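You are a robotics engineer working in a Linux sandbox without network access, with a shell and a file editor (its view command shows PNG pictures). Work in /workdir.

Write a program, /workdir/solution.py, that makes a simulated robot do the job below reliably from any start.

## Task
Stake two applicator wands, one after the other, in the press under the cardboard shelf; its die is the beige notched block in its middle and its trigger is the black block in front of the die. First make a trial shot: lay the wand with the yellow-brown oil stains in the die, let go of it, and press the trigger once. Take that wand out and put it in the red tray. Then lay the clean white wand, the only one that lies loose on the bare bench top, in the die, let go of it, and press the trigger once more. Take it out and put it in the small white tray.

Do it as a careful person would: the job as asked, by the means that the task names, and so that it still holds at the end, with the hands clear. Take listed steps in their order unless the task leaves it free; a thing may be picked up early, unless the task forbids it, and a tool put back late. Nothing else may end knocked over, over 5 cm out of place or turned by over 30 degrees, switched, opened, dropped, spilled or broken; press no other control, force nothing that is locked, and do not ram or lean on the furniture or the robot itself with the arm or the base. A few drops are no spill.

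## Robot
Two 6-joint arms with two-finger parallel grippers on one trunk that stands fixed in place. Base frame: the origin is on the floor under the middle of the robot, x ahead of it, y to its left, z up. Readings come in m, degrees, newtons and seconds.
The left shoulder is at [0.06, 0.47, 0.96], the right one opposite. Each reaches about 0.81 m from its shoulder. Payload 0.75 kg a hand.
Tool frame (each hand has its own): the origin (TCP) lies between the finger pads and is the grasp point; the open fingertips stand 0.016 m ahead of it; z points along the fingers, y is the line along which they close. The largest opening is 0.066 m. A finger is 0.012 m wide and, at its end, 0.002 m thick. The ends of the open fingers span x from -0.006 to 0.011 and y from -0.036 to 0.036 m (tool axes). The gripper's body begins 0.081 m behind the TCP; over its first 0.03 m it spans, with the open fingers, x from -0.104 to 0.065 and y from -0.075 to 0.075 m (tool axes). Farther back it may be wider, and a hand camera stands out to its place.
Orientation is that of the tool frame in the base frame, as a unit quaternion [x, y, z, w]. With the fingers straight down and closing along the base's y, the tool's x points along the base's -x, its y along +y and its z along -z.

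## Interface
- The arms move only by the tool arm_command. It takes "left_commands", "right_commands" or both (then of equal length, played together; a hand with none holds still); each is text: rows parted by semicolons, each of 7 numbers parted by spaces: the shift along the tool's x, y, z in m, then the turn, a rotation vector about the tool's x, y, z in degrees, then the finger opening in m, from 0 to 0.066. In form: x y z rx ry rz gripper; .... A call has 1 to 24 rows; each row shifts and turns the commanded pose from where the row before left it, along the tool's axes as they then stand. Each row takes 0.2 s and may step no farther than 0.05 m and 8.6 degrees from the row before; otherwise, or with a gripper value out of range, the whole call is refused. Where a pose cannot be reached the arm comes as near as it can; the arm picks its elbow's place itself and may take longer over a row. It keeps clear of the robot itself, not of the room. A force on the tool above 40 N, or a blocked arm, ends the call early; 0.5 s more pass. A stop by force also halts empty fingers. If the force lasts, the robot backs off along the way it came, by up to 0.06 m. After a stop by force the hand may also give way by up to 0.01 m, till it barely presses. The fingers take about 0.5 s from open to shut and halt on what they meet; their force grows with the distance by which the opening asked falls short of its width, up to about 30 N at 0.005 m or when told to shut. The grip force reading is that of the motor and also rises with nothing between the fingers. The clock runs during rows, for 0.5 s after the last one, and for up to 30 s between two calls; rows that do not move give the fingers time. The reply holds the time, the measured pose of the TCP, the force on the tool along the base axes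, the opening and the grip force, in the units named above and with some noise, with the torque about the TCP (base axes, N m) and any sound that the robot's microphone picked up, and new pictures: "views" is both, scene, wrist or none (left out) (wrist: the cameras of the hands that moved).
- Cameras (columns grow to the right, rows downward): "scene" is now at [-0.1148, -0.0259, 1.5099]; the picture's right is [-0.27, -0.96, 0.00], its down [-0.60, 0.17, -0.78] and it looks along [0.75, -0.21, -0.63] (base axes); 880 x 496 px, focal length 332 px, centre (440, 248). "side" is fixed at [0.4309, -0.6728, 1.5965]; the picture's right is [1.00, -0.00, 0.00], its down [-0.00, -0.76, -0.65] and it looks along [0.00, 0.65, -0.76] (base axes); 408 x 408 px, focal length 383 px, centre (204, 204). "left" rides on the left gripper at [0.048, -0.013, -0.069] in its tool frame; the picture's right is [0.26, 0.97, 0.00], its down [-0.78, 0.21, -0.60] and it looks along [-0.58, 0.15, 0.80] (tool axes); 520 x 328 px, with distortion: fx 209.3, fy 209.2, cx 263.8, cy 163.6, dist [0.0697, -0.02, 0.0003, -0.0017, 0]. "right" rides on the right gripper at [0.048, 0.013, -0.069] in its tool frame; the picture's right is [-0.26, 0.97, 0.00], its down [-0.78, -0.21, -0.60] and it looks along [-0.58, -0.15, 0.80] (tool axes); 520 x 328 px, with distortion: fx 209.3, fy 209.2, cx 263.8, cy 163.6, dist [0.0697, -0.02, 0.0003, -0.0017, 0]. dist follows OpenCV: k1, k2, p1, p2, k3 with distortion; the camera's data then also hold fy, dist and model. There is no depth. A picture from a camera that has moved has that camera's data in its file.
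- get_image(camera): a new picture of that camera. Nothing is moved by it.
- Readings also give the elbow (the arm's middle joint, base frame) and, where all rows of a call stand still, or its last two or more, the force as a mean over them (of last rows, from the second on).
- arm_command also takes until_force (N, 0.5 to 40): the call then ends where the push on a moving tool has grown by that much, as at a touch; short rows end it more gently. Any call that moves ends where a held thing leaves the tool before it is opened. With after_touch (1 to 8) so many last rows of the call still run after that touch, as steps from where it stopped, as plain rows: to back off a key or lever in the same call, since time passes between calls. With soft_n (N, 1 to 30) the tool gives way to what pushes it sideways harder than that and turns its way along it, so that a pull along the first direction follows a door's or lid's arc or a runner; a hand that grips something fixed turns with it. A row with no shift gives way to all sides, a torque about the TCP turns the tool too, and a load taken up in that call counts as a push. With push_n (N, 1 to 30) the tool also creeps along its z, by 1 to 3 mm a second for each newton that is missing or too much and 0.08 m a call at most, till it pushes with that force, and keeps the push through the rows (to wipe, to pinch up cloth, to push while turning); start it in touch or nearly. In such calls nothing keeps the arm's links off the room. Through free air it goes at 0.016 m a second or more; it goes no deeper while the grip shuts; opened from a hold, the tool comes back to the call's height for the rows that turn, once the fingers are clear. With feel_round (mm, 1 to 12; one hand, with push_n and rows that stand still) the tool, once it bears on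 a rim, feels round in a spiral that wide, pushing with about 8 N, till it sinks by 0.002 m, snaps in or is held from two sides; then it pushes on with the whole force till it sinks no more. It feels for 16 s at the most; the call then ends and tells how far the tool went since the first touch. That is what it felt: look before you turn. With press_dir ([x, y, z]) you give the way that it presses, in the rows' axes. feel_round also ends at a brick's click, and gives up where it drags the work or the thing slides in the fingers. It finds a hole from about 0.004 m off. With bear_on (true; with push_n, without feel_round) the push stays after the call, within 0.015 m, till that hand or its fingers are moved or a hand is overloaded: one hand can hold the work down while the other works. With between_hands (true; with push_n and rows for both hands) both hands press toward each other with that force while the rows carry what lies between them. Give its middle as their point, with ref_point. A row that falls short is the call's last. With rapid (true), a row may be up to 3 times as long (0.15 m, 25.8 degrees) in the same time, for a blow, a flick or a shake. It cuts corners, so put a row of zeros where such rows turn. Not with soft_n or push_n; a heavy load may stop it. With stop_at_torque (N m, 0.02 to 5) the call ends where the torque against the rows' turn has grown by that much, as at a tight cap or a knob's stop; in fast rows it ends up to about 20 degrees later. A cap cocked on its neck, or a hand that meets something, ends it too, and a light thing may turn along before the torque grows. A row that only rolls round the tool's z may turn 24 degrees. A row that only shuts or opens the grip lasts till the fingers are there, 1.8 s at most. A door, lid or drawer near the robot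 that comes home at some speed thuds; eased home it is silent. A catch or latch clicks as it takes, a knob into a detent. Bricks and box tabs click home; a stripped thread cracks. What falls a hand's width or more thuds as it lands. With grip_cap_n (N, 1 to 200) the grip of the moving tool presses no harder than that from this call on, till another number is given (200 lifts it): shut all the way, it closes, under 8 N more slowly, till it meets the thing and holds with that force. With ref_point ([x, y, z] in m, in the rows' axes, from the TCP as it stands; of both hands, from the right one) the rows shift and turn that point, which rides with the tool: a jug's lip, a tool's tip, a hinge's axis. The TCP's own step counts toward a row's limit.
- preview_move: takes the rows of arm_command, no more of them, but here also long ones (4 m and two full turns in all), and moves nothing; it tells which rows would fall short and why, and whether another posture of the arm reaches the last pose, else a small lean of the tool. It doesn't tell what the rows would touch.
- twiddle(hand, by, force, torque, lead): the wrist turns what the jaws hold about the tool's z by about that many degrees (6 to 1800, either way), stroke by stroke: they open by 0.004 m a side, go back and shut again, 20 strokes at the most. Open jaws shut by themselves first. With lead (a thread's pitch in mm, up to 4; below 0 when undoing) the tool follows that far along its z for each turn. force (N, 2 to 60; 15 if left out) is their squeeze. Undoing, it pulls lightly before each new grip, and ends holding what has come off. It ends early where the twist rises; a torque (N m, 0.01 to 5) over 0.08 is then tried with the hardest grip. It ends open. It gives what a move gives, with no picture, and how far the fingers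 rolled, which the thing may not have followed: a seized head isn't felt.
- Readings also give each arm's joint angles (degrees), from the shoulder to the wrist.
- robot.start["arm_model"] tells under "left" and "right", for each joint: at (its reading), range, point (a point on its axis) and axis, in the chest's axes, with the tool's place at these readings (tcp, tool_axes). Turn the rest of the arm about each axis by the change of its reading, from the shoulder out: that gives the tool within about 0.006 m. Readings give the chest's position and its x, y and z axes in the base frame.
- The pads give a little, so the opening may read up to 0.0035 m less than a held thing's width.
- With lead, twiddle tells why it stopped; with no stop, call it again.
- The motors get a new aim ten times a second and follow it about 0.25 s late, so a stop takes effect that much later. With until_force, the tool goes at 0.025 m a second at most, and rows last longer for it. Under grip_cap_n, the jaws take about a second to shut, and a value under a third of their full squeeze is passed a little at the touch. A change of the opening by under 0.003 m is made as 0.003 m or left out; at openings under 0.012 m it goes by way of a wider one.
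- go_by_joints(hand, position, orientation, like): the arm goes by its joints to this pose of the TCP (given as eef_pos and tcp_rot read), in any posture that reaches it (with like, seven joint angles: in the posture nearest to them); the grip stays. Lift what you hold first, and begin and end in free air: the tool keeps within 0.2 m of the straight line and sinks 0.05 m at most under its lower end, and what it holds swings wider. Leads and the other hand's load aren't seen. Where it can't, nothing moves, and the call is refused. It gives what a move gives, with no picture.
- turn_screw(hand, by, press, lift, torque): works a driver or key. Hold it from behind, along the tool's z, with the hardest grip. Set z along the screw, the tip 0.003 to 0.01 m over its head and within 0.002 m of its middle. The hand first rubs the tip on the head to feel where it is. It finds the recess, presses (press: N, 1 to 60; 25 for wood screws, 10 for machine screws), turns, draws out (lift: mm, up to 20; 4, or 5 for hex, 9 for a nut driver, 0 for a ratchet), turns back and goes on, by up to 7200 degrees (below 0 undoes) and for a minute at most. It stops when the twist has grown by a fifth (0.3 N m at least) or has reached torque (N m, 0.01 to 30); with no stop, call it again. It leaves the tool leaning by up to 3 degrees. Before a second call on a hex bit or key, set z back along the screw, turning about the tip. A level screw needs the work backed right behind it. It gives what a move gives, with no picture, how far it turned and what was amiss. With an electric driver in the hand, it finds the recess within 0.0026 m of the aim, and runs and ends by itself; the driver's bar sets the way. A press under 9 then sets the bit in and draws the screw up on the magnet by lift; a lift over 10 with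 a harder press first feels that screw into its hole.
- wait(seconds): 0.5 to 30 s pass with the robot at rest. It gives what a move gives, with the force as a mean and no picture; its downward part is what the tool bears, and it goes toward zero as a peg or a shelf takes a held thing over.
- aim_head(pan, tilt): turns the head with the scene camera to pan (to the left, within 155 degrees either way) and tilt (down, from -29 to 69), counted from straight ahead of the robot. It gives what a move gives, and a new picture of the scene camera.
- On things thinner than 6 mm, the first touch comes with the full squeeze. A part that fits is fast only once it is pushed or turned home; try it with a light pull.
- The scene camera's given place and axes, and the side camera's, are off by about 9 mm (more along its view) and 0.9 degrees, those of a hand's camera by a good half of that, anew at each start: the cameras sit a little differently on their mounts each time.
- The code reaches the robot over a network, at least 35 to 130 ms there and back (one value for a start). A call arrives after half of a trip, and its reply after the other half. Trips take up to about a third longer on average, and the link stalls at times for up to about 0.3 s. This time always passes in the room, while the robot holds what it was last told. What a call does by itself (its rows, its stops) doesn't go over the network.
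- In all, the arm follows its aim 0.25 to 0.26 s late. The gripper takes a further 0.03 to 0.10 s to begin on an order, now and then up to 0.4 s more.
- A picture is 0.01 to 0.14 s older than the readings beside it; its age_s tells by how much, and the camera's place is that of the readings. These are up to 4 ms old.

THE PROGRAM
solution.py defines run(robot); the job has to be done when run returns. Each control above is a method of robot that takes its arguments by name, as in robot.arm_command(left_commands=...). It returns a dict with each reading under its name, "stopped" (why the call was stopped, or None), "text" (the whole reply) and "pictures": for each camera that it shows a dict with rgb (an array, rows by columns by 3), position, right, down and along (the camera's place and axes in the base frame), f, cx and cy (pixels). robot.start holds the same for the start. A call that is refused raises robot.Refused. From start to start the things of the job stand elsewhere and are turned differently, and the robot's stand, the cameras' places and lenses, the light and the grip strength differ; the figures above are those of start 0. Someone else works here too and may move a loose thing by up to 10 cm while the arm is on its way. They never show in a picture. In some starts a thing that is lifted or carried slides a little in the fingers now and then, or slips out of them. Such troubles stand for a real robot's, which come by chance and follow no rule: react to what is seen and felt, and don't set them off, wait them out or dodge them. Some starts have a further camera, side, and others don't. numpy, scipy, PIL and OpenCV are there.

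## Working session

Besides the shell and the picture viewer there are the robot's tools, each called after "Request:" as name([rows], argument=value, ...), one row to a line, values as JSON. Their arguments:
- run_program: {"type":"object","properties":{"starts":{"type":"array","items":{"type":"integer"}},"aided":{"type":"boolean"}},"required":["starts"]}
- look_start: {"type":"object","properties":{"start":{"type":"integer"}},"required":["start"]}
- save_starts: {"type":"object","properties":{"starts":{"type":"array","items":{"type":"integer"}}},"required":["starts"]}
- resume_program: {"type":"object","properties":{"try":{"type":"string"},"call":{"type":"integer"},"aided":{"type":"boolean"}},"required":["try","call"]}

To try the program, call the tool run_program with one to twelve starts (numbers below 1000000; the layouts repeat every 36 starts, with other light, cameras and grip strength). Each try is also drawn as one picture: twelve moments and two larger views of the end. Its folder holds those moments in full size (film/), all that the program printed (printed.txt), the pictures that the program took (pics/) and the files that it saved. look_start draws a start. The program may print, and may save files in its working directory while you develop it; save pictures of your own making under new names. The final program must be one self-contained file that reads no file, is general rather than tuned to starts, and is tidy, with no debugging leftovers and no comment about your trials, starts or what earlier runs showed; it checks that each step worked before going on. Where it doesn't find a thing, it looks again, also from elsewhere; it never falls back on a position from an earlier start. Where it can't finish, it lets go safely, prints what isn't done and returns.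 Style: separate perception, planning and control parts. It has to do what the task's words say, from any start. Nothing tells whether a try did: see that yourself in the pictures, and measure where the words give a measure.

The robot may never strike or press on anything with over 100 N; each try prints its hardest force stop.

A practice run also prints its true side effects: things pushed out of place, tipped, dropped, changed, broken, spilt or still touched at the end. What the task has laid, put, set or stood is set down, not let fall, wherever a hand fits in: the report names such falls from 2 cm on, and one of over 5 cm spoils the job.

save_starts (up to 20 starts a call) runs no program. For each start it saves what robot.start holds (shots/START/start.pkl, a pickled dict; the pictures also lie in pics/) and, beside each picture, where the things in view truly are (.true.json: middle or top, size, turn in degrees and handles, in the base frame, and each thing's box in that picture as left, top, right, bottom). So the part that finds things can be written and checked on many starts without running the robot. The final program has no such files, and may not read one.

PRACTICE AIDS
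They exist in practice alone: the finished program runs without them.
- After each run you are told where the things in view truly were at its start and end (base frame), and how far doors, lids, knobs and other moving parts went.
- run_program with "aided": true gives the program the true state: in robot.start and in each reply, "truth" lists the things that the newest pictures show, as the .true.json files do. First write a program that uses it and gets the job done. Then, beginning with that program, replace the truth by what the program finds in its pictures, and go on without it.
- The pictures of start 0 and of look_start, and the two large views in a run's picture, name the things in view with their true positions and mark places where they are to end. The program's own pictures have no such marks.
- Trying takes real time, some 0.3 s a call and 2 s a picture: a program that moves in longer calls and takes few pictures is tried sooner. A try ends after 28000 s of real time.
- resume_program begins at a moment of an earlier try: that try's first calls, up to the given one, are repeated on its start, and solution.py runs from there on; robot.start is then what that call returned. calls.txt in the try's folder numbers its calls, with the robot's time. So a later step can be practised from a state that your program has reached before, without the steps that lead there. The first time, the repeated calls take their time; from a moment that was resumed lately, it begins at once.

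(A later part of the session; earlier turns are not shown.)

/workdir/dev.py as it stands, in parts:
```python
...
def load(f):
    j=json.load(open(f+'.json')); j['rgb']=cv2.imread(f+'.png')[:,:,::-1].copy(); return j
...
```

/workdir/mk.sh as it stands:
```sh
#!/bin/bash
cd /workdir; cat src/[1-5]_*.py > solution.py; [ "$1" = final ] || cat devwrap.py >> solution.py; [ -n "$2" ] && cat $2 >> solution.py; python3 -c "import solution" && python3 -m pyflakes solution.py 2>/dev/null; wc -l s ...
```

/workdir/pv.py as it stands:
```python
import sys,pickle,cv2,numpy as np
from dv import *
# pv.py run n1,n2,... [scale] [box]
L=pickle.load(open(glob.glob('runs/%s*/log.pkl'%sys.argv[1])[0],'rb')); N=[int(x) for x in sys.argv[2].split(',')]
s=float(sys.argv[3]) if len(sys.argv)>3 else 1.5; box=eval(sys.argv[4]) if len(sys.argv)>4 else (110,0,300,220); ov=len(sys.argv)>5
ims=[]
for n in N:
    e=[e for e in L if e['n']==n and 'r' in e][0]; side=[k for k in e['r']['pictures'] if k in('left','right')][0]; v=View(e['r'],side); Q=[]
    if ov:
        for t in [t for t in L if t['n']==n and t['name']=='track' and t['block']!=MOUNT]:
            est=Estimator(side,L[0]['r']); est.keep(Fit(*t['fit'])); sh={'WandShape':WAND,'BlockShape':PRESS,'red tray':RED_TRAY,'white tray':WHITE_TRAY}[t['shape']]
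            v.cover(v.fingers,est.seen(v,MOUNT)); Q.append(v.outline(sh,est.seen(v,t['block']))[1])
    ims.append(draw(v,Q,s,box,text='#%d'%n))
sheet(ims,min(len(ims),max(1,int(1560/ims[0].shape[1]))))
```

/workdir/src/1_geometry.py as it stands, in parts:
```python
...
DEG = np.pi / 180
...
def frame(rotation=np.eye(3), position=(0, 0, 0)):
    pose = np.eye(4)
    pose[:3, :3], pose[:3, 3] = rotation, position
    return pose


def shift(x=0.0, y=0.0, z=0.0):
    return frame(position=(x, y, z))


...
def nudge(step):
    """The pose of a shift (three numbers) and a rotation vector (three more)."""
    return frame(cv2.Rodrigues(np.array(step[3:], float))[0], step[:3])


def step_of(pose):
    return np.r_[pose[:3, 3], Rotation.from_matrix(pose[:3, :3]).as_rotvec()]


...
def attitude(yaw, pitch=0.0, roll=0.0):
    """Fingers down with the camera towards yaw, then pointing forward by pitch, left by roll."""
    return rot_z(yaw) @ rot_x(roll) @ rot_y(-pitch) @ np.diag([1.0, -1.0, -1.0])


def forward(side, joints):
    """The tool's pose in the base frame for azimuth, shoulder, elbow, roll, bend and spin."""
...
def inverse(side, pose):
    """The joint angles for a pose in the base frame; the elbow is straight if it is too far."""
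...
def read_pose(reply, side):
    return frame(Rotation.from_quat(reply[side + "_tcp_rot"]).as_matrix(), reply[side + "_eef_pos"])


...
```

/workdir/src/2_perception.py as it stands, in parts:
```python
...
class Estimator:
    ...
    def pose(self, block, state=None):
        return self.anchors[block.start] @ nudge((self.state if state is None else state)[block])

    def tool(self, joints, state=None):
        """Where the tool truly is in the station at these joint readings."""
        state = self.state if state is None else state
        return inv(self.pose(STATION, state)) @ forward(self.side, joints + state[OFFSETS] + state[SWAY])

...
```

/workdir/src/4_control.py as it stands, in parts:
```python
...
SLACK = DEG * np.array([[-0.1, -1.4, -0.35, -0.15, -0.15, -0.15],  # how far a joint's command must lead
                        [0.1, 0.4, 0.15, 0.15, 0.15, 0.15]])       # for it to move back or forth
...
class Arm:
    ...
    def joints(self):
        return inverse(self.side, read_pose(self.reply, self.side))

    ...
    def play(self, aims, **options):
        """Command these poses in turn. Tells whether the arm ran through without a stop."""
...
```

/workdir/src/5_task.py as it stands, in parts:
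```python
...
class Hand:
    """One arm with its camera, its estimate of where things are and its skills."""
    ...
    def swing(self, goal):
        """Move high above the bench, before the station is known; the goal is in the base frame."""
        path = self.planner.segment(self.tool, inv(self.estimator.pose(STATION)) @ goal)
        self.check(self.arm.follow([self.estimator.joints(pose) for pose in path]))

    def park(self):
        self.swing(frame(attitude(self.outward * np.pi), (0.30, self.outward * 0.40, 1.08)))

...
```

Request:
resume_program(try="011_start1", call=184, aided=true)

```text
start 1: the program ran to its end; ended at 383 s after 36 calls; force stops 0; side effects: none; picture: runs/013_start1/film.png
truly, at the start (base frame, m): oil-stained wand middle [0.465, -0.347, 0.759], turned 0.0 degrees; middle press die top [0.485, -0.043, 0.787], turned -90.0 degrees; middle press trigger middle [0.474, -0.055, 0.785], slid to -0.0 (shut 0.0, open 0.003); reject tray middle [0.658, -0.48, 0.767], turned -9.0 degrees; applicator wand middle [0.495, 0.266, 0.759], turned -71.0 degrees; weighing tray middle [0.6, 0.335, 0.76], turned 0.0 degrees; flocked tip middle [0.461, 0.255, 0.759], turned -71.0 degrees; masking tape roll middle [0.604, 0.208, 0.803], turned -20.0 degrees; staking pin middle [0.511, -0.122, 0.796], slid to -0.0 (shut 0.0, open 0.006); wide tape roll middle [0.603, 0.206, 0.772], turned -70.0 degrees; wand stem middle [0.696, 0.119, 0.905], turned 128.0 degrees; square bottle cap middle [0.485, 0.377, 0.763], turned -42.0 degrees; wand stem middle [0.708, 0.069, 0.905], turned 118.0 degrees; wand stem middle [0.694, 0.095, 0.905], turned -72.0 degrees; flocked tip middle [0.465, -0.382, 0.759], turned 0.0 degrees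; wand stem middle [0.696, 0.002, 0.905], turned 146.0 degrees
truly, at the end (base frame, m): oil-stained wand middle [0.645, -0.476, 0.763], turned -99.0 degrees; middle press die top [0.485, -0.043, 0.787], turned -90.0 degrees; middle press trigger middle [0.474, -0.055, 0.785], slid to -0.0 (shut 0.0, open 0.003); reject tray middle [0.658, -0.48, 0.767], turned -9.0 degrees; applicator wand middle [0.485, -0.043, 0.796], turned 90.0 degrees; weighing tray middle [0.6, 0.335, 0.76], turned 0.0 degrees; flocked tip middle [0.52, -0.043, 0.796], turned 90.0 degrees; staking pin middle [0.511, -0.122, 0.796], slid to -0.0 (shut 0.0, open 0.006); staking pin middle [0.511, 0.011, 0.796], slid to -0.0 (shut 0.0, open 0.006); wand stem middle [0.696, 0.002, 0.905], turned 146.0 degrees; wand stem middle [0.721, 0.001, 0.905], turned 178.0 degrees; wand stem middle [0.708, 0.069, 0.905], turned 118.0 degrees; cardboard sheet middle [0.737, -0.008, 0.878], turned -90.0 degrees; cardboard sheet middle [0.737, -0.01, 0.885], turned -91.0 degrees; cardboard sheet middle [0.737, -0.012, 0.892], turned -90.0 degrees; plastic bag middle [0.731, 0.011, 0.912]
truly, parts that move: middle press trigger slides from 0 (shut) to 3 (open) mm: -0 at the start, -0 to 3 on the way, -0 at the end; staking pin slides from 0 (shut) to 6 (open) mm: -0 at the start, -0 to 5 on the way, -0 at the end
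.2] y-0 p30 r4) err [ 0.3  0.5  2.5 -0.1  0.3 -0.1]
>> push -41 [([-3, -1, 46], 90)] [([32, -1, 46], 89)] [-0.0, -0.0, -0.0] []
   #7 move ([-46.8  -1.   56.2] y-0 p30 r4) err [1.4 0.5 2.2 0.4 0.2 0.4]
>> push -40 [([-3, -1, 46], 90)] [([32, -1, 46], 89)] [-0.0, -0.0, -0.0] []
   #8 move ([-45.8  -1.   56.2] y-0 p30 r4) err [-0.   0.5  0.   0.8  0.2 -0.4]
>> push -39 [([-3, -1, 46], 90)] [([32, -1, 46], 89)] [-0.0, -0.0, -0.0] []
   #9 move ([-44.8  -1.   56.2] y-0 p30 r4) err [ 0.5 -1.6  0.5 -0.2  0.2 -0.3]
>> push -38 [([-2, -1, 46], 90)] [([33, 0, 46], 89)] [-0.0, -0.0, -0.0] []
   #10 move ([-43.8  -1.   56.2] y-0 p30 r4) err [-0.8 -1.5 -2.4 -0.1 -0.2  0.1]
>> push -37 [([-2, -1, 46], 90)] [([33, 0, 46], 89)] [-0.0, -0.0, -0.0] []
   #11 move ([-42.8  -1.   56.2] y-0 p30 r4) err [ 1.5 -1.7 -0.7 -0.1 -0.   0.1]
>> push -36 [([1, 0, 46], 90)] [([36, 0, 46], 89)] [-0.0, -0.0, -0.0] []
   #13 move ([-54.8  -1.   56.2] y-0 p30 r4) err [-0.1  0.4  0.3 -0.   0.1 -0.3]
   #14 move ([-54.8  -1.   79.2] y-0 p30 r4) err [-1.1  0.8  0.9  0.1 -0.2 -0.2]
   #15 move ([-17.8 -25.   79.2] y-0 p30 r4) err [-0.4 -0.3  3.  -0.   0.1 -0.1]
   #19 move ([-17.8 -25.   56.2] y-0 p30 r4) err [ 0.5  0.8  0.9 -0.3  0.1 -0. ]
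>> before [([1, 0, 46], 90)] [([36, 0, 46], 89)] [-0.0, -0.0, -0.0] []
   #21 !! None heard: click
>> down [([1, 0, 45], 87)] [([36, 0, 47], 87)] [0.003, 0.0049, 0.0049] ['heard: click']
   #22 move ([-17.8 -25.   74.2] y-0 p30 r4) err [-0.4  0.1 -3.6 -0.3 -0.   0.1]
>> up [([1, 0, 45], 88)] [([36, 0, 47], 88)] [0.0012, 0.0049, 0.005] []
   #24 move ([-17.8 -25.   56.2] y-0 p30 r4) err [ 0.6 -0.3  0.6 -0.   0.3  0.2]
>> before [([1, 0, 46], 90)] [([36, 0, 46], 90)] [-0.0, -0.0, -0.0] []
   #25 !! None heard: click
>> down [([0, 0, 45], 86)] [([35, 0, 48], 86)] [0.003, 0.0049, 0.0049] ['heard: click']
   #26 move ([-17.8 -25.   74.2] y-0 p30 r4) err [-1.3 -1.9 -5.  -0.5 -0.6 -0. ]
>> up [([0, 0, 45], 87)] [([35, 0, 47], 87)] [0.0016, 0.0049, 0.0049] []
   #30 move ([-17.8 -25.   56.2] y-0 p30 r4) err [-1.  -0.6 -1.   0.1 -0.1 -0.3]
>> before [([1, 0, 46], 90)] [([36, 0, 46], 90)] [-0.0, -0.0, -0.0] []
   #31 !! None heard: click
>> down [([0, 0, 45], 87)] [([35, 0, 47], 87)] [0.003, 0.0049, 0.0049] ['heard: click']
   #32 move ([-17.8 -25.   74.2] y-0 p30 r4) err [-0.6 -1.5 -5.3 -0.5 -0.2 -0.2]
>> up [([0, 0, 46], 90)] [([35, 0, 46], 90)] [-0.0, -0.0, -0.0] []
   #36 move ([-17.8 -25.   56.2] y-0 p30 r4) err [-0.1  0.1 -0.   0.3 -0.1  0. ]
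calls 36 cpu 0
```

```bash
cd /workdir; python3 pv.py 011 177,67,91,94 3.5 "(205,5,110,170)" ov
```

```text
(no output)
```

View /workdir/tmp/m1.png

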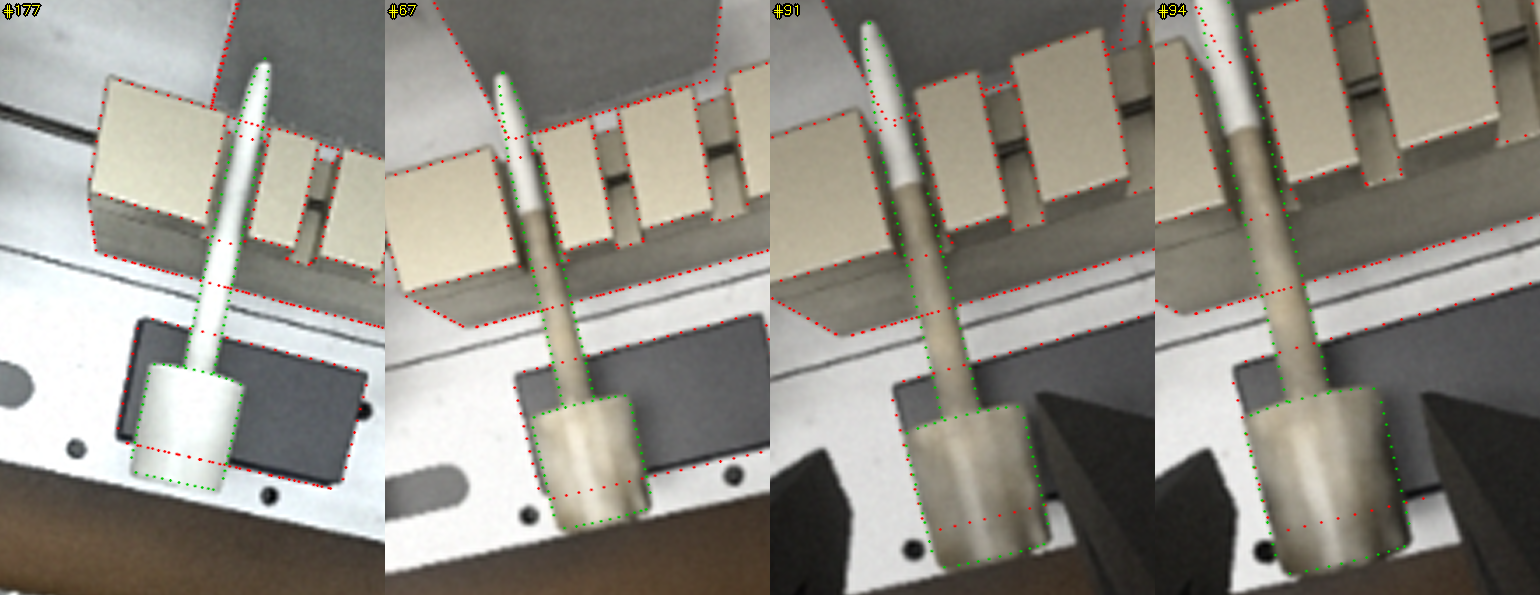

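```bash
cd /workdir; cat > jl.py <<'EOF'
from dv import *
def joints_log(run):
    L=pickle.load(open(glob.glob('runs/%s*/log.pkl'%run)[0],'rb')); st=L[0]['r']; C={s:read_pose(st,s) for s in ('left','right')}; Q={s:inverse(s,C[s]) for s in C}; out=[]
    for e in L[1:]:
        if e['name']!='arm_command': continue
        for s in C:
            q=inverse(s,read_pose(e['r'],s))
            if s+'_commands' in e['args']:
                c0=inverse(s,C[s]); rows=e['args'][s+'_commands'].split(';')
                for row in rows:
                    v=np.array(row.split(),float); C[s]=C[s]@nudge(np.r_[v[:3],v[3:6]*DEG])
                if e['r']['stopped']: C[s]=read_pose(e['r'],s)
                out.append(dict(n=e['n'],side=s,c0=c0,c=inverse(s,C[s]),q0=Q[s],q=q,rows=len(rows),pic='views' in e['args']))
            Q[s]=q
    return out
if __name__=='__main__':
    for o in joints_log(sys.argv[1]):
        if o['n'] in eval(sys.argv[2]): print(o['n'],o['side'][0],'P' if o['pic'] else ' ','dcmd',(o['c']-o['c0'])/DEG,'dq',(o['q']-o['q0'])/DEG,'lead',(o['c']-o['q'])/DEG)
EOF
python3 jl.py 011 "[*range(27,34),*range(42,49),*range(70,86),*range(162,174)]"
```

```text
27 r   dcmd [-0.1   7.15  1.01 -1.98 -5.69  1.87] dq [-0.02  4.96  0.78 -1.91 -5.26  1.55] lead [-0.28  0.69  0.6  -0.64 -0.42  0.18]
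28 r   dcmd [-0.14 -0.    0.91 -0.16 -1.45  0.08] dq [-0.07  0.16  0.56  0.08 -1.26  0.11] lead [-0.36  0.53  0.95 -0.88 -0.62  0.15]
29 r   dcmd [-0.01  1.27 -1.57 -0.47 -0.19  0.3 ] dq [-0.09  1.07 -0.19 -0.21 -0.73 -0.18] lead [-0.28  0.74 -0.42 -1.14 -0.08  0.63]
30 r   dcmd [ 0.03  0.    0.99 -0.33 -0.38  0.53] dq [-0.04  0.06  0.1  -0.42 -0.44  0.23] lead [-0.22  0.68  0.46 -1.04 -0.02  0.93]
31 r   dcmd [0.4  0.   0.17 1.31 0.54 0.29] dq [0.16 0.04 0.45 0.79 0.02 0.7 ] lead [ 0.02  0.64  0.19 -0.52  0.51  0.53]
32 r   dcmd [-0.19  0.   -0.92 -0.65  0.54 -1.09] dq [ 0.04  0.04 -0.28 -0.48  0.9  -0.33] lead [-0.21  0.6  -0.44 -0.69  0.15 -0.23]
33 r P dcmd [0. 0. 0. 0. 0. 0.] dq [-0.    0.01 -0.08  0.02  0.07 -0.03] lead [-0.21  0.59 -0.36 -0.71  0.08 -0.21]
42 r   dcmd [-0.09  2.44  0.42 -4.6  -1.28  4.75] dq [-0.06  2.39  0.03 -4.45 -0.96  4.48] lead [-0.17  1.01  0.18 -1.13  0.1   0.97]
43 r P dcmd [0. 0. 0. 0. 0. 0.] dq [-0.01  0.    0.03 -0.08 -0.02  0.08] lead [-0.16  1.01  0.15 -1.04  0.11  0.89]
44 r   dcmd [ 0.01  1.1  -0.58 -2.03  0.    2.33] dq [-0.04  1.02 -0.1  -2.41 -0.05  3.16] lead [-0.11  1.09 -0.32 -0.67  0.16  0.05]
45 r   dcmd [-0.1  -0.    0.61  1.05 -0.64 -1.02] dq [-0.16 -0.02 -0.    0.13 -0.35 -0.81] lead [-0.05  1.11  0.29  0.25 -0.14 -0.16]
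46 r   dcmd [ 0.02 -0.    0.17  0.06 -0.09 -0.  ] dq [-0.04 -0.02  0.04 -0.14 -0.13  0.13] lead [ 0.01  1.13  0.42  0.44 -0.09 -0.29]
47 r   dcmd [ 0.02 -0.    0.16  0.16 -0.1  -0.13] dq [-0.08 -0.03 -0.2   1.6   0.05 -1.81] lead [ 0.11  1.16  0.77 -1.   -0.24  1.39]
48 r P dcmd [0. 0. 0. 0. 0. 0.] dq [-0.03 -0.02 -0.06  0.51 -0.   -0.54] lead [ 0.14  1.18  0.83 -1.51 -0.24  1.93]
70 r   dcmd [0. 0. 0. 0. 0. 0.] dq [ 0.01 -0.13  0.27 -0.36 -0.05  0.77] lead [-0.04 -1.79  0.3   0.2  -0.29 -0.33]
71 r   dcmd [ 0.02  5.45  0.95 -2.26 -3.37  2.99] dq [-0.02  3.03  0.54 -1.94 -3.07  2.38] lead [ 0.01  0.63  0.71 -0.13 -0.6   0.28]
72 r   dcmd [-0.15  0.    0.93 -0.17 -1.1   0.29] dq [ 0.02  0.04  0.87 -0.28 -1.13  0.32] lead [-0.16  0.59  0.76 -0.02 -0.58  0.25]
73 r P dcmd [0. 0. 0. 0. 0. 0.] dq [-0.01  0.01  0.08 -0.06 -0.07  0.07] lead [-0.16  0.58  0.68  0.04 -0.5   0.18]
74 r   dcmd [ 0.34  1.24 -1.35 -0.69 -0.12  0.73] dq [ 0.05  1.24 -0.48 -0.6  -0.5   0.76] lead [ 0.13  0.59 -0.19 -0.05 -0.13  0.16]
75 r   dcmd [ 0.02  0.    0.52  0.29  0.63 -0.02] dq [-0.02  0.23 -0.1   0.38  0.64  0.05] lead [ 0.17  0.36  0.42 -0.13 -0.14  0.09]
76 r   dcmd [ 0.14  0.   -1.04 -0.11  0.82 -0.48] dq [ 0.02 -0.01 -0.19 -0.14  0.5  -0.4 ] lead [ 0.29  0.37 -0.42 -0.1   0.18  0.02]
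77 r   dcmd [ 0.11 -0.   -0.05  0.29 -0.    0.31] dq [ 0.21  0.03 -0.59  0.53  0.43 -0.15] lead [ 0.19  0.34  0.11 -0.34 -0.25  0.47]
78 r   dcmd [ 0.    0.22  0.02 -0.17 -0.2   0.22] dq [ 0.06  0.05 -0.12  0.03  0.09  0.01] lead [ 0.13  0.51  0.26 -0.54 -0.53  0.68]
79 r   dcmd [ 0.    0.22  0.02 -0.17 -0.2   0.22] dq [ 0.03  0.22 -0.03 -0.18 -0.04  0.2 ] lead [ 0.1   0.51  0.31 -0.53 -0.7   0.7 ]
80 r   dcmd [ 0.    0.22  0.02 -0.17 -0.2   0.22] dq [ 0.    0.15  0.09 -0.3  -0.34  0.34] lead [ 0.1   0.58  0.23 -0.4  -0.56  0.58]
81 r   dcmd [ 0.    0.22  0.02 -0.17 -0.2   0.22] dq [-0.01  0.18  0.1  -0.17 -0.26  0.12] lead [ 0.11  0.62  0.15 -0.4  -0.49  0.68]
82 r   dcmd [ 0.    0.22  0.01 -0.17 -0.19  0.22] dq [-0.01  0.2  -0.05 -0.1  -0.13  0.12] lead [ 0.12  0.65  0.22 -0.47 -0.56  0.77]
83 r   dcmd [ 0.    0.23  0.01 -0.17 -0.19  0.22] dq [ 0.02  0.11 -0.05 -0.36 -0.19  0.34] lead [ 0.1   0.77  0.27 -0.29 -0.56  0.65]
84 r   dcmd [ 0.    0.23  0.01 -0.17 -0.19  0.22] dq [ 0.    0.2   0.02 -0.16 -0.18  0.2 ] lead [ 0.1   0.79  0.26 -0.31 -0.58  0.68]
85 r   dcmd [ 0.    0.23  0.01 -0.17 -0.19  0.22] dq [ 0.05  0.13  0.02 -0.32 -0.21  0.48] lead [ 0.05  0.89  0.25 -0.16 -0.56  0.42]
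162 l   dcmd [-0.02  1.54  2.81  0.71 -3.54 -1.95] dq [ 0.05  1.11  2.65  0.34 -3.37 -1.42] lead [ 0.05  0.32  1.01  0.2  -0.92 -0.51]
163 l P dcmd [0. 0. 0. 0. 0. 0.] dq [ 0.   -0.02  0.11  0.01 -0.09 -0.04] lead [ 0.05  0.34  0.9   0.18 -0.83 -0.48]
164 l   dcmd [-0.22  0.61  1.2   0.4  -1.73 -1.13] dq [-0.02  0.9   0.74  0.33 -1.44 -1.  ] lead [-0.15  0.05  1.36  0.26 -1.12 -0.61]
165 l   dcmd [-0.05 -1.8   0.45  0.08 -0.29 -0.13] dq [-0.11  0.03  1.12  0.17 -0.85 -0.11] lead [-0.09 -1.78  0.69  0.17 -0.57 -0.63]
166 l   dcmd [ 0.25 -0.38 -1.7  -0.41  1.27 -0.02] dq [ 0.08 -0.21 -2.   -0.21  1.55 -0.13] lead [ 0.08 -1.96  0.99 -0.04 -0.84 -0.51]
167 l   dcmd [-0.03  0.    0.97  0.27 -0.7   0.86] dq [ 0.03 -0.17  2.07  0.11 -1.65  0.19] lead [ 0.03 -1.79 -0.12  0.12  0.1   0.16]
168 l P dcmd [0. 0. 0. 0. 0. 0.] dq [ 0.01 -0.03  0.02 -0.01  0.    0.02] lead [ 0.02 -1.76 -0.14  0.13  0.1   0.14]
169 l   dcmd [-0.2   3.32 -1.2   0.33  0.03 -1.14] dq [-0.03  0.62 -0.46  0.35 -0.04 -0.53] lead [-0.15  0.94 -0.87  0.11  0.16 -0.47]
170 l   dcmd [-0.05  0.54 -0.53 -0.3   0.06 -0.32] dq [ 0.02  0.86 -1.   -0.09  0.26 -0.34] lead [-0.22  0.63 -0.4  -0.1  -0.04 -0.45]
171 l   dcmd [-0.08 -0.   -0.19 -0.02  0.52  0.77] dq [-0.03  0.06 -0.13  0.06  0.23  0.25] lead [-0.28  0.56 -0.45 -0.18  0.25  0.07]
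172 l   dcmd [-0.04 -2.34  1.21 -0.02 -0.84 -0.45] dq [-0.19 -0.05 -0.03 -0.08  0.19 -0.1 ] lead [-0.13 -1.73  0.79 -0.12 -0.78 -0.28]
173 l P dcmd [0. 0. 0. 0. 0. 0.] dq [ 0.03 -0.14  0.24 -0.15 -0.17  0.02] lead [-0.16 -1.59  0.55  0.03 -0.61 -0.3 ]
```

```bash
cd /workdir; cat > exp3.py <<'EOF'
def _run(robot):
    rng=np.random.default_rng(1)
    h=Hand(robot,'right'); l=Hand(robot,'left'); l.park(); h.park(); a=h.arm
    h.swing(h.pose(0.38,0.22,1.0,0,25))
    def frozen(joints,here,k):
        there=inv(forward(a.side,joints))
        E=np.array([step_of(there@forward(a.side,joints+s))/1e-5 for s in np.eye(6)*1e-5]).T*np.repeat([1.0,0.02],3)[:,None]
        sh=np.linalg.lstsq(np.delete(E,k,1),E[:,k],rcond=None)[0]
        return joints+np.insert(sh,k,-1)*(joints[k]-here[k])
    def trim(goal,mode,first):
        here=a.joints; joints=inverse(a.side,goal); n=1+int(norm(goal[:3,3]-h.tool[:3,3])/.008)
        if mode=='A': return a.trim(joints,n)
        if mode in 'BDE' and abs(joints[2]-here[2])<(1.2 if mode!='E' else 2.5)*DEG: joints=frozen(joints,here,2)
        lead=inverse(a.side,a.command)-here; way=joints-here
        for k in (0,1,2) if (first or mode!='C') else ():
            tr=[.03,.12,.1][k]*DEG
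            if way[k]>tr: lead[k]=max(lead[k],SLACK[1,k])
            if way[k]<-tr: lead[k]=min(lead[k],SLACK[0,k])
        if mode=='D' and not first: joints=here+.7*way
        aims=[forward(a.side,q+lead) for q in np.linspace(here,joints,n+1)[1:]]
        a.play(aims+aims[-1:]*2)
    R={}
    for name,base in (('far',frame(attitude(0,30*DEG,4*DEG),(.445,.07,.885))),('mid',frame(attitude(0,30*DEG,0),(.45,-.04,.885))),('bench',frame(attitude(-15*DEG,30*DEG,0),(.44,-.34,.86)))):
        for rep in range(5):
            offs=[rng.uniform(-1,1,2)*s for s in (.003,.0015,.0007)]
            for mode in 'ABCDE':
                h.swing(shift(-.03,0,.06)@base); h.swing(shift(z=.045)@base); o=np.zeros(2)
                for z,tol,d in zip((.022,.010,0),(.002,.0015,.001),offs):
                    o=o+d; goal=shift(*o,z)@base; E=[]
                    for it in range(4):
                        trim(goal,mode,it==0); E.append(h.tool[:3,3]-goal[:3,3])
                        if norm(E[-1])<tol: break
                    if z==0: R.setdefault((name,mode),[]).append([len(E),norm(E[0])*1000,norm(E[-1])*1000,min(e[2] for e in E)*1000,norm(step_of(inv(goal)@h.tool)[3:])/DEG])
    for k,v in R.items(): v=np.array(v); print(k,'n',v[:,0],'first',v[:,1],'last',v[:,2],'low',v[:,3].min().round(1),'rot',v[:,4].max().round(1))
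EOF
./mk.sh dev exp3.py
```

```text
1163 solution.py
```

Request:
run_program(starts=[1])

```text
start 1: the program ran to its end; ended at 18 s after 5 calls; force stops 0; side effects: none; picture: runs/014_start1/film.png
truly, at the start (base frame, m): oil-stained wand middle [0.465, -0.347, 0.759], turned 0.0 degrees; middle press die top [0.485, -0.043, 0.787], turned -90.0 degrees; middle press trigger middle [0.474, -0.055, 0.785], slid to -0.0 (shut 0.0, open 0.003); reject tray middle [0.658, -0.48, 0.767], turned -9.0 degrees; applicator wand middle [0.495, 0.266, 0.759], turned -71.0 degrees; weighing tray middle [0.6, 0.335, 0.76], turned 0.0 degrees; flocked tip middle [0.461, 0.255, 0.759], turned -71.0 degrees; masking tape roll middle [0.604, 0.208, 0.803], turned -20.0 degrees; staking pin middle [0.511, -0.122, 0.796], slid to -0.0 (shut 0.0, open 0.006); wide tape roll middle [0.603, 0.206, 0.772], turned -70.0 degrees; wand stem middle [0.696, 0.119, 0.905], turned 128.0 degrees; square bottle cap middle [0.485, 0.377, 0.763], turned -42.0 degrees; wand stem middle [0.708, 0.069, 0.905], turned 118.0 degrees; wand stem middle [0.694, 0.095, 0.905], turned -72.0 degrees; flocked tip middle [0.465, -0.382, 0.759], turned 0.0 degrees; wand stem middle [0.696, 0.002, 0.905], turned 146.0 degrees
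truly, at the end (base frame, m): middle press die top [0.485, -0.043, 0.787], turned -90.0 degrees; middle press trigger middle [0.474, -0.055, 0.785], slid to -0.0 (shut 0.0, open 0.003); reject tray middle [0.658, -0.48, 0.767], turned -9.0 degrees; applicator wand middle [0.495, 0.266, 0.759], turned -71.0 degrees; weighing tray middle [0.6, 0.335, 0.76], turned 0.0 degrees; staking pin middle [0.511, 0.011, 0.796], slid to -0.0 (shut 0.0, open 0.006); flocked tip middle [0.461, 0.255, 0.759], turned -71.0 degrees; masking tape roll middle [0.604, 0.208, 0.803], turned -20.0 degrees; wand stem middle [0.696, 0.119, 0.905], turned 128.0 degrees; wand stem middle [0.708, 0.069, 0.905], turned 118.0 degrees; wand stem middle [0.696, 0.002, 0.905], turned 146.0 degrees; wide tape roll middle [0.603, 0.206, 0.772], turned -70.0 degrees; wand stem middle [0.694, 0.095, 0.905], turned -72.0 degrees; wand stem middle [0.721, 0.001, 0.905], turned 178.0 degrees; plastic bag middle [0.731, 0.011, 0.912]; wand stem middle [0.752, 0.047, 0.905], turned 86.0 degrees
truly, parts that move: middle press trigger slides from 0 (shut) to 3 (open) mm: -0 at the start, -0 to -0 on the way, -0 at the end; staking pin slides from 0 (shut) to 6 (open) mm: -0 at the start, -0 to -0 on the way, -0 at the end; fan head turns from 0 (shut) to 45 (open) degrees: -0 at the start, -0 to -0 on the way, -0 at the end; fan rotor turns from 0 (shut) to 360 (open) degrees: 0 at the start, 0 to 0 on the way, 0 at the end
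Traceback (most recent call last):
  File "solution.py", line 1126, in run
    try: _run(_Proxy(robot))
         ~~~~^^^^^^^^^^^^^^^
  File "solution.py", line 1156, in _run
    h.swing(shift(-.03,0,.06)@base); h.swing(shift(z=.045)@base); o=np.zeros(2)
    ~~~~~~~^^^^^^^^^^^^^^^^^^^^^^^^
  File "solution.py", line 845, in swing
    self.check(self.arm.follow([self.estimator.joints(pose) for pose in path]))
    ~~~~~~~~~~^^^^^^^^^^^^^^^^^^^^^^^^^^^^^^^^^^^^^^^^^^^^^^^^^^^^^^^^^^^^^^^^^
  File "solution.py", line 820, in check
    raise Setback(f"the {self.side} arm was stopped: {self.arm.reply['stopped']}")
<run_path>.Setback: the right arm was stopped: None

calls 5 cpu 0
```

```bash
cd /workdir; sed -i 's/(.445,.07,.885)/(.44,.045,.875)/' exp3.py; python3 -c "
from dv import *
b=frame(attitude(0,30*DEG,4*DEG),(.44,.045,.875))
for T in (b,shift(z=.045)@b,shift(-.03,0,.06)@b): print(inverse('right',T)/DEG)"; ./mk.sh dev exp3.py
```

```text
[  60.88   65.48   32.08  -26.49   65.98 -110.64]
[  60.88   64.33   25.68  -25.25   72.78 -114.16]
[  63.56   58.89   33.13  -26.24   72.12 -110.72]
1163 solution.py
```

Request:
run_program(starts=[1], aided=true)

```text
start 1: the program ran to its end; ended at 1021 s after 753 calls; force stops 4, the hardest at 40 N; side effects: none; picture: runs/015_start1/film.png
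truly, at the start (base frame, m): oil-stained wand middle [0.465, -0.347, 0.759], turned 0.0 degrees; middle press die top [0.485, -0.043, 0.787], turned -90.0 degrees; middle press trigger middle [0.474, -0.055, 0.785], slid to -0.0 (shut 0.0, open 0.003); reject tray middle [0.658, -0.48, 0.767], turned -9.0 degrees; applicator wand middle [0.495, 0.266, 0.759], turned -71.0 degrees; weighing tray middle [0.6, 0.335, 0.76], turned 0.0 degrees; flocked tip middle [0.461, 0.255, 0.759], turned -71.0 degrees; masking tape roll middle [0.604, 0.208, 0.803], turned -20.0 degrees; staking pin middle [0.511, -0.122, 0.796], slid to -0.0 (shut 0.0, open 0.006); wide tape roll middle [0.603, 0.206, 0.772], turned -70.0 degrees; wand stem middle [0.696, 0.119, 0.905], turned 128.0 degrees; square bottle cap middle [0.485, 0.377, 0.763], turned -42.0 degrees; wand stem middle [0.708, 0.069, 0.905], turned 118.0 degrees; wand stem middle [0.694, 0.095, 0.905], turned -72.0 degrees; flocked tip middle [0.465, -0.382, 0.759], turned 0.0 degrees; wand stem middle [0.696, 0.002, 0.905], turned 146.0 degrees
truly, at the end (base frame, m): oil-stained wand middle [0.465, -0.347, 0.759], turned 0.0 degrees; middle press die top [0.485, -0.043, 0.787], turned -90.0 degrees; middle press trigger middle [0.474, -0.055, 0.785], slid to -0.0 (shut 0.0, open 0.003); reject tray middle [0.658, -0.48, 0.767], turned -9.0 degrees; applicator wand middle [0.495, 0.266, 0.759], turned -71.0 degrees; weighing tray middle [0.6, 0.335, 0.76], turned 0.0 degrees; flocked tip middle [0.465, -0.382, 0.759], turned 0.0 degrees; middle press air lever middle [0.736, -0.368, 0.794], turned to 0.0 degrees (shut 90.0, open 0.0); fan head middle [0.542, 0.572, 0.878], turned to -0.0 degrees (shut 0.0, open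 45.0); fan rotor middle [0.542, 0.578, 0.88], turned to 0.0 degrees (shut 0.0, open 360.0); square bottle cap middle [0.485, 0.377, 0.763], turned -42.0 degrees; flocked tip middle [0.461, 0.255, 0.759], turned -71.0 degrees; wand stem middle [0.696, 0.002, 0.905], turned 146.0 degrees; desk fan middle [0.542, 0.572, 0.82], turned -90.0 degrees; wand stem middle [0.721, 0.001, 0.905], turned 178.0 degrees; cardboard sheet middle [0.737, -0.012, 0.892], turned -90.0 degrees
truly, parts that move: middle press trigger slides from 0 (shut) to 3 (open) mm: -0 at the start, -0 to -0 on the way, -0 at the end; staking pin slides from 0 (shut) to 6 (open) mm: -0 at the start, -0 to -0 on the way, -0 at the end; fan head turns from 0 (shut) to 45 (open) degrees: -0 at the start, -0 to -0 on the way, -0 at the end; fan rotor turns from 0 (shut) to 360 (open) degrees: 0 at the start, 0 to 0 on the way, 0 at the end; middle press air lever turns from 90 (shut) to 0 (open) degrees: 0 at the start, 0 to 0 on the way, 0 at the end
40 N
   #737 !! None stops so far: 4, the hardest at 40 N
   #738 !! None stops so far: 4, the hardest at 40 N
   #739 !! None stops so far: 4, the hardest at 40 N
   #740 !! None stops so far: 4, the hardest at 40 N
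   #741 !! None stops so far: 4, the hardest at 40 N
   #742 !! None stops so far: 4, the hardest at 40 N
   #743 !! None stops so far: 4, the hardest at 40 N
   #744 !! None stops so far: 4, the hardest at 40 N
   #745 !! None stops so far: 4, the hardest at 40 N
   #746 !! None stops so far: 4, the hardest at 40 N
   #747 !! None stops so far: 4, the hardest at 40 N
   #748 !! None stops so far: 4, the hardest at 40 N
   #749 !! None stops so far: 4, the hardest at 40 N
   #750 !! None stops so far: 4, the hardest at 40 N
   #751 !! None stops so far: 4, the hardest at 40 N
   #752 !! None stops so far: 4, the hardest at 40 N
   #753 !! None stops so far: 4, the hardest at 40 N
('far', 'A') n [4. 4. 1. 4. 1.] first [4.3 5.5 0.8 1.7 0.4] last [4.6 1.6 0.8 3.9 0.4] low -7.1 rot 0.3
('far', 'B') n [4. 4. 2. 4. 4.] first [2.7 3.6 3.3 1.9 3.4] last [2.1 4.3 0.6 1.4 1.8] low -6.1 rot 1.0
('far', 'C') n [4. 1. 4. 4. 4.] first [4.7 1.  3.1 3.6 3.2] last [5.4 1.  0.9 3.2 2.6] low -5.2 rot 0.6
('far', 'D') n [4. 3. 4. 3. 2.] first [1.2 5.9 3.2 4.3 5.3] last [3.5 0.7 1.7 0.5 1. ] low -6.0 rot 0.6
('far', 'E') n [1. 4. 4. 1. 4.] first [0.8 1.6 1.6 1.  4.3] last [0.8 2.4 1.8 1.  1.7] low -2.4 rot 1.2
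('mid', 'A') n [1. 4. 4. 1. 4.] first [0.6 5.  2.7 0.8 4.7] last [0.6 1.2 1.9 0.8 1.3] low -3.4 rot 0.6
('mid', 'B') n [4. 4. 4. 2. 2.] first [ 1.5  1.4  1.3 10.   3.5] last [0.7 1.1 0.9 0.8 0.7] low -1.7 rot 0.3
('mid', 'C') n [4. 4. 4. 4. 1.] first [1.2 1.  1.3 1.3 0.9] last [3.  2.8 1.4 2.9 0.9] low -3.3 rot 0.5
('mid', 'D') n [4. 4. 4. 4. 2.] first [9.4 1.3 5.7 2.5 1.7] last [1.4 0.7 0.7 0.7 0.4] low -2.5 rot 0.9
('mid', 'E') n [4. 3. 4. 4. 3.] first [4.7 3.6 6.8 1.9 1.9] last [1.7 0.9 1.4 3.  0.9] low -3.5 rot 1.3
('bench', 'A') n [4. 3. 4. 4. 3.] first [2.5 2.3 1.7 3.5 2.6] last [3.7 0.7 2.5 3.2 0.7] low -2.4 rot 0.9
('bench', 'B') n [4. 2. 1. 4. 1.] first [2.2 1.4 0.9 2.2 0.6] last [5.1 0.8 0.9 2.  0.6] low -2.0 rot 0.8
('bench', 'C') n [4. 4. 3. 2. 1.] first [3.3 1.4 1.2 4.2 0.8] last [2.7 2.7 0.8 0.4 0.8] low -2.7 rot 0.5
('bench', 'D') n [2. 4. 1. 1. 4.] first [1.  1.9 0.3 0.7 1.7] last [1.  4.1 0.3 0.7 3.1] low -1.6 rot 1.1
('bench', 'E') n [1. 1. 4. 4. 4.] first [0.4 0.7 1.3 1.6 2.2] last [0.4 0.7 0.9 1.2 2.8] low -1.3 rot 3.0
calls 753 cpu 3
```

```bash
cd /workdir; grep -v "None stops so far" runs/015_start1/printed.txt | head -8 | cut -c1-420; python3 - <<'EOF'
from jl import *
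L=pickle.load(open('runs/015_start1/log.pkl','rb'))
J={o['n']:o for o in joints_log('015')}
S=[e['n'] for e in L[1:] if e['r']['stopped']]; print(S)
for n in range(S[0]-12,S[0]+4):
    o=J[n]; r=L[n]['r']; print(n,'q',o['q'][:3]/DEG,'dcmd',(o['c']-o['c0'])[:3]/DEG,'dq',(o['q']-o['q0'])[:3]/DEG,'lead',(o['c']-o['q'])[:3]/DEG,r['right_contact_force'],r['right_eef_pos'])
F=np.array([[J[e['n']]['q'][2]/DEG,norm(e['r']['right_contact_force'])] for e in L[3:]])
for a in range(20,120,5):
    k=(F[:,0]>a)&(F[:,0]<a+5)
    if k.any(): print(a,k.sum(),np.percentile(F[k,1],[50,90,100]))
EOF
```

```text
   #30 !! stopped in row 2 (right hand): the force on the tool passed its limit at 40 N (the readings are from after the stop); the commanded pose is now the measured one stops so far: 1, the hardest at 40 N | stopped in row 2 (right hand): the force on the tool passed its limit at 40 N (the readings are from after the stop); the commanded pose is now the measured one
   #228 !! stopped in row 2 (right hand): the force on the tool passed its limit at 40 N (the readings are from after the stop); the commanded pose is now the measured one stops so far: 2, the hardest at 40 N | stopped in row 2 (right hand): the force on the tool passed its limit at 40 N (the readings are from after the stop); the commanded pose is now the measured one
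   #250 !! stopped in row 3 (right hand): the force on the tool passed its limit at 40 N (the readings are from after the stop); the commanded pose is now the measured one stops so far: 3, the hardest at 40 N | stopped in row 3 (right hand): the force on the tool passed its limit at 40 N (the readings are from after the stop); the commanded pose is now the measured one
   #271 !! stopped in row 4 (right hand): the force on the tool passed its limit at 40 N (the readings are from after the stop); the commanded pose is now the measured one stops so far: 4, the hardest at 40 N | stopped in row 4 (right hand): the force on the tool passed its limit at 40 N (the readings are from after the stop); the commanded pose is now the measured one
('far', 'A') n [4. 4. 1. 4. 1.] first [4.3 5.5 0.8 1.7 0.4] last [4.6 1.6 0.8 3.9 0.4] low -7.1 rot 0.3
('far', 'B') n [4. 4. 2. 4. 4.] first [2.7 3.6 3.3 1.9 3.4] last [2.1 4.3 0.6 1.4 1.8] low -6.1 rot 1.0
('far', 'C') n [4. 1. 4. 4. 4.] first [4.7 1.  3.1 3.6 3.2] last [5.4 1.  0.9 3.2 2.6] low -5.2 rot 0.6
('far', 'D') n [4. 3. 4. 3. 2.] first [1.2 5.9 3.2 4.3 5.3] last [3.5 0.7 1.7 0.5 1. ] low -6.0 rot 0.6
[30, 228, 250, 271]
18 q [63.4  59.75 34.18] dcmd [ 2.58 -8.51  3.86] dq [ 2.15 -6.77  4.91] lead [ 0.25 -2.26  0.16] [13.7, 24.0, -1.4] [0.4108, 0.0409, 0.92]
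19 q [60.8  64.01 26.35] dcmd [-2.87  7.24 -9.02] dq [-2.61  4.26 -7.82] lead [-0.02  0.72 -1.03] [-17.9, -30.7, -4.3] [0.4401, 0.043, 0.9194]
20 q [60.94 66.27 26.59] dcmd [0.32 1.59 2.45] dq [0.15 2.26 0.24] lead [0.16 0.05 1.18] [4.0, 6.9, 6.2] [0.4397, 0.0462, 0.8945]
21 q [60.98 66.12 27.22] dcmd [ 0.07 -1.62 -0.  ] dq [ 0.04 -0.15  0.63] lead [ 0.2  -1.42  0.55] [-8.0, -15.2, -5.2] [0.4406, 0.0469, 0.8936]
22 q [61.01 66.12 26.83] dcmd [ 0.03 -0.33 -0.  ] dq [ 0.03  0.   -0.39] lead [ 0.19 -1.75  0.94] [-8.1, -14.7, -6.7] [0.44, 0.047, 0.8954]
23 q [61.23 66.2  28.43] dcmd [0.15 0.08 1.93] dq [0.22 0.08 1.6 ] lead [ 0.13 -1.76  1.27] [14.1, 23.9, 1.8] [0.4386, 0.0505, 0.8868]
24 q [61.09 66.23 29.99] dcmd [-0.29  2.31 -0.  ] dq [-0.14  0.03  1.56] lead [-0.03  0.52 -0.29] [2.2, 8.3, 4.5] [0.4384, 0.047, 0.8776]
25 q [61.13 66.32 28.9 ] dcmd [ 0.2  -0.04 -1.29] dq [ 0.04  0.09 -1.1 ] lead [ 0.13  0.4  -0.49] [-10.1, -19.7, 1.1] [0.4391, 0.0473, 0.8828]
26 q [61.18 66.4  29.11] dcmd [ 0.03 -1.99 -0.  ] dq [0.05 0.09 0.22] lead [ 0.12 -1.67 -0.7 ] [6.2, 9.3, -5.6] [0.4387, 0.0489, 0.8809]
27 q [61.17 67.14 28.28] dcmd [0.01 2.63 0.  ] dq [-0.01  0.73 -0.83] lead [0.14 0.23 0.13] [-16.5, -31.6, -1.9] [0.4392, 0.0494, 0.8776]
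28 q [61.17 67.23 29.16] dcmd [ 0.01 -2.27  1.84] dq [0.   0.09 0.88] lead [ 0.15 -2.13  1.08] [11.8, 22.0, -1.7] [0.439, 0.0498, 0.8721]
29 q [61.21 67.27 29.59] dcmd [ 0.02 -0.28 -0.  ] dq [0.04 0.05 0.43] lead [ 0.13 -2.46  0.66] [19.1, 33.6, -2.1] [0.4378, 0.0483, 0.8689]
30 q [61.23 66.8  29.85] dcmd [-0.1   1.99 -0.39] dq [ 0.02 -0.47  0.26] lead [0. 0. 0.] [4.0, 7.0, 1.5] [0.4384, 0.0486, 0.873]
31 q [63.6  59.56 32.91] dcmd [ 2.42 -9.32  3.42] dq [ 2.37 -7.24  3.05] lead [ 0.06 -2.08  0.37] [14.5, 28.2, -1.3] [0.4102, 0.0466, 0.9294]
32 q [61.   63.92 25.94] dcmd [-2.87  7.24 -7.95] dq [-2.6   4.36 -6.97] lead [-0.22  0.8  -0.61] [-17.4, -32.1, -4.0] [0.4382, 0.0446, 0.9225]
33 q [60.87 66.18 26.49] dcmd [0.   1.67 2.45] dq [-0.13  2.26  0.55] lead [-0.09  0.22  1.29] [2.2, 4.6, 5.8] [0.4407, 0.0463, 0.8962]
20 3 [37.2  37.48 37.55]
25 131 [18.33 36.51 38.71]
30 139 [21.04 36.16 39.98]
50 17 [23.52 23.9  24.04]
55 224 [ 8.57 23.16 28.4 ]
95 2 [ 9.07 10.82 11.26]
110 215 [ 8.18 14.42 18.06]
115 20 [16.   16.45 16.68]
```

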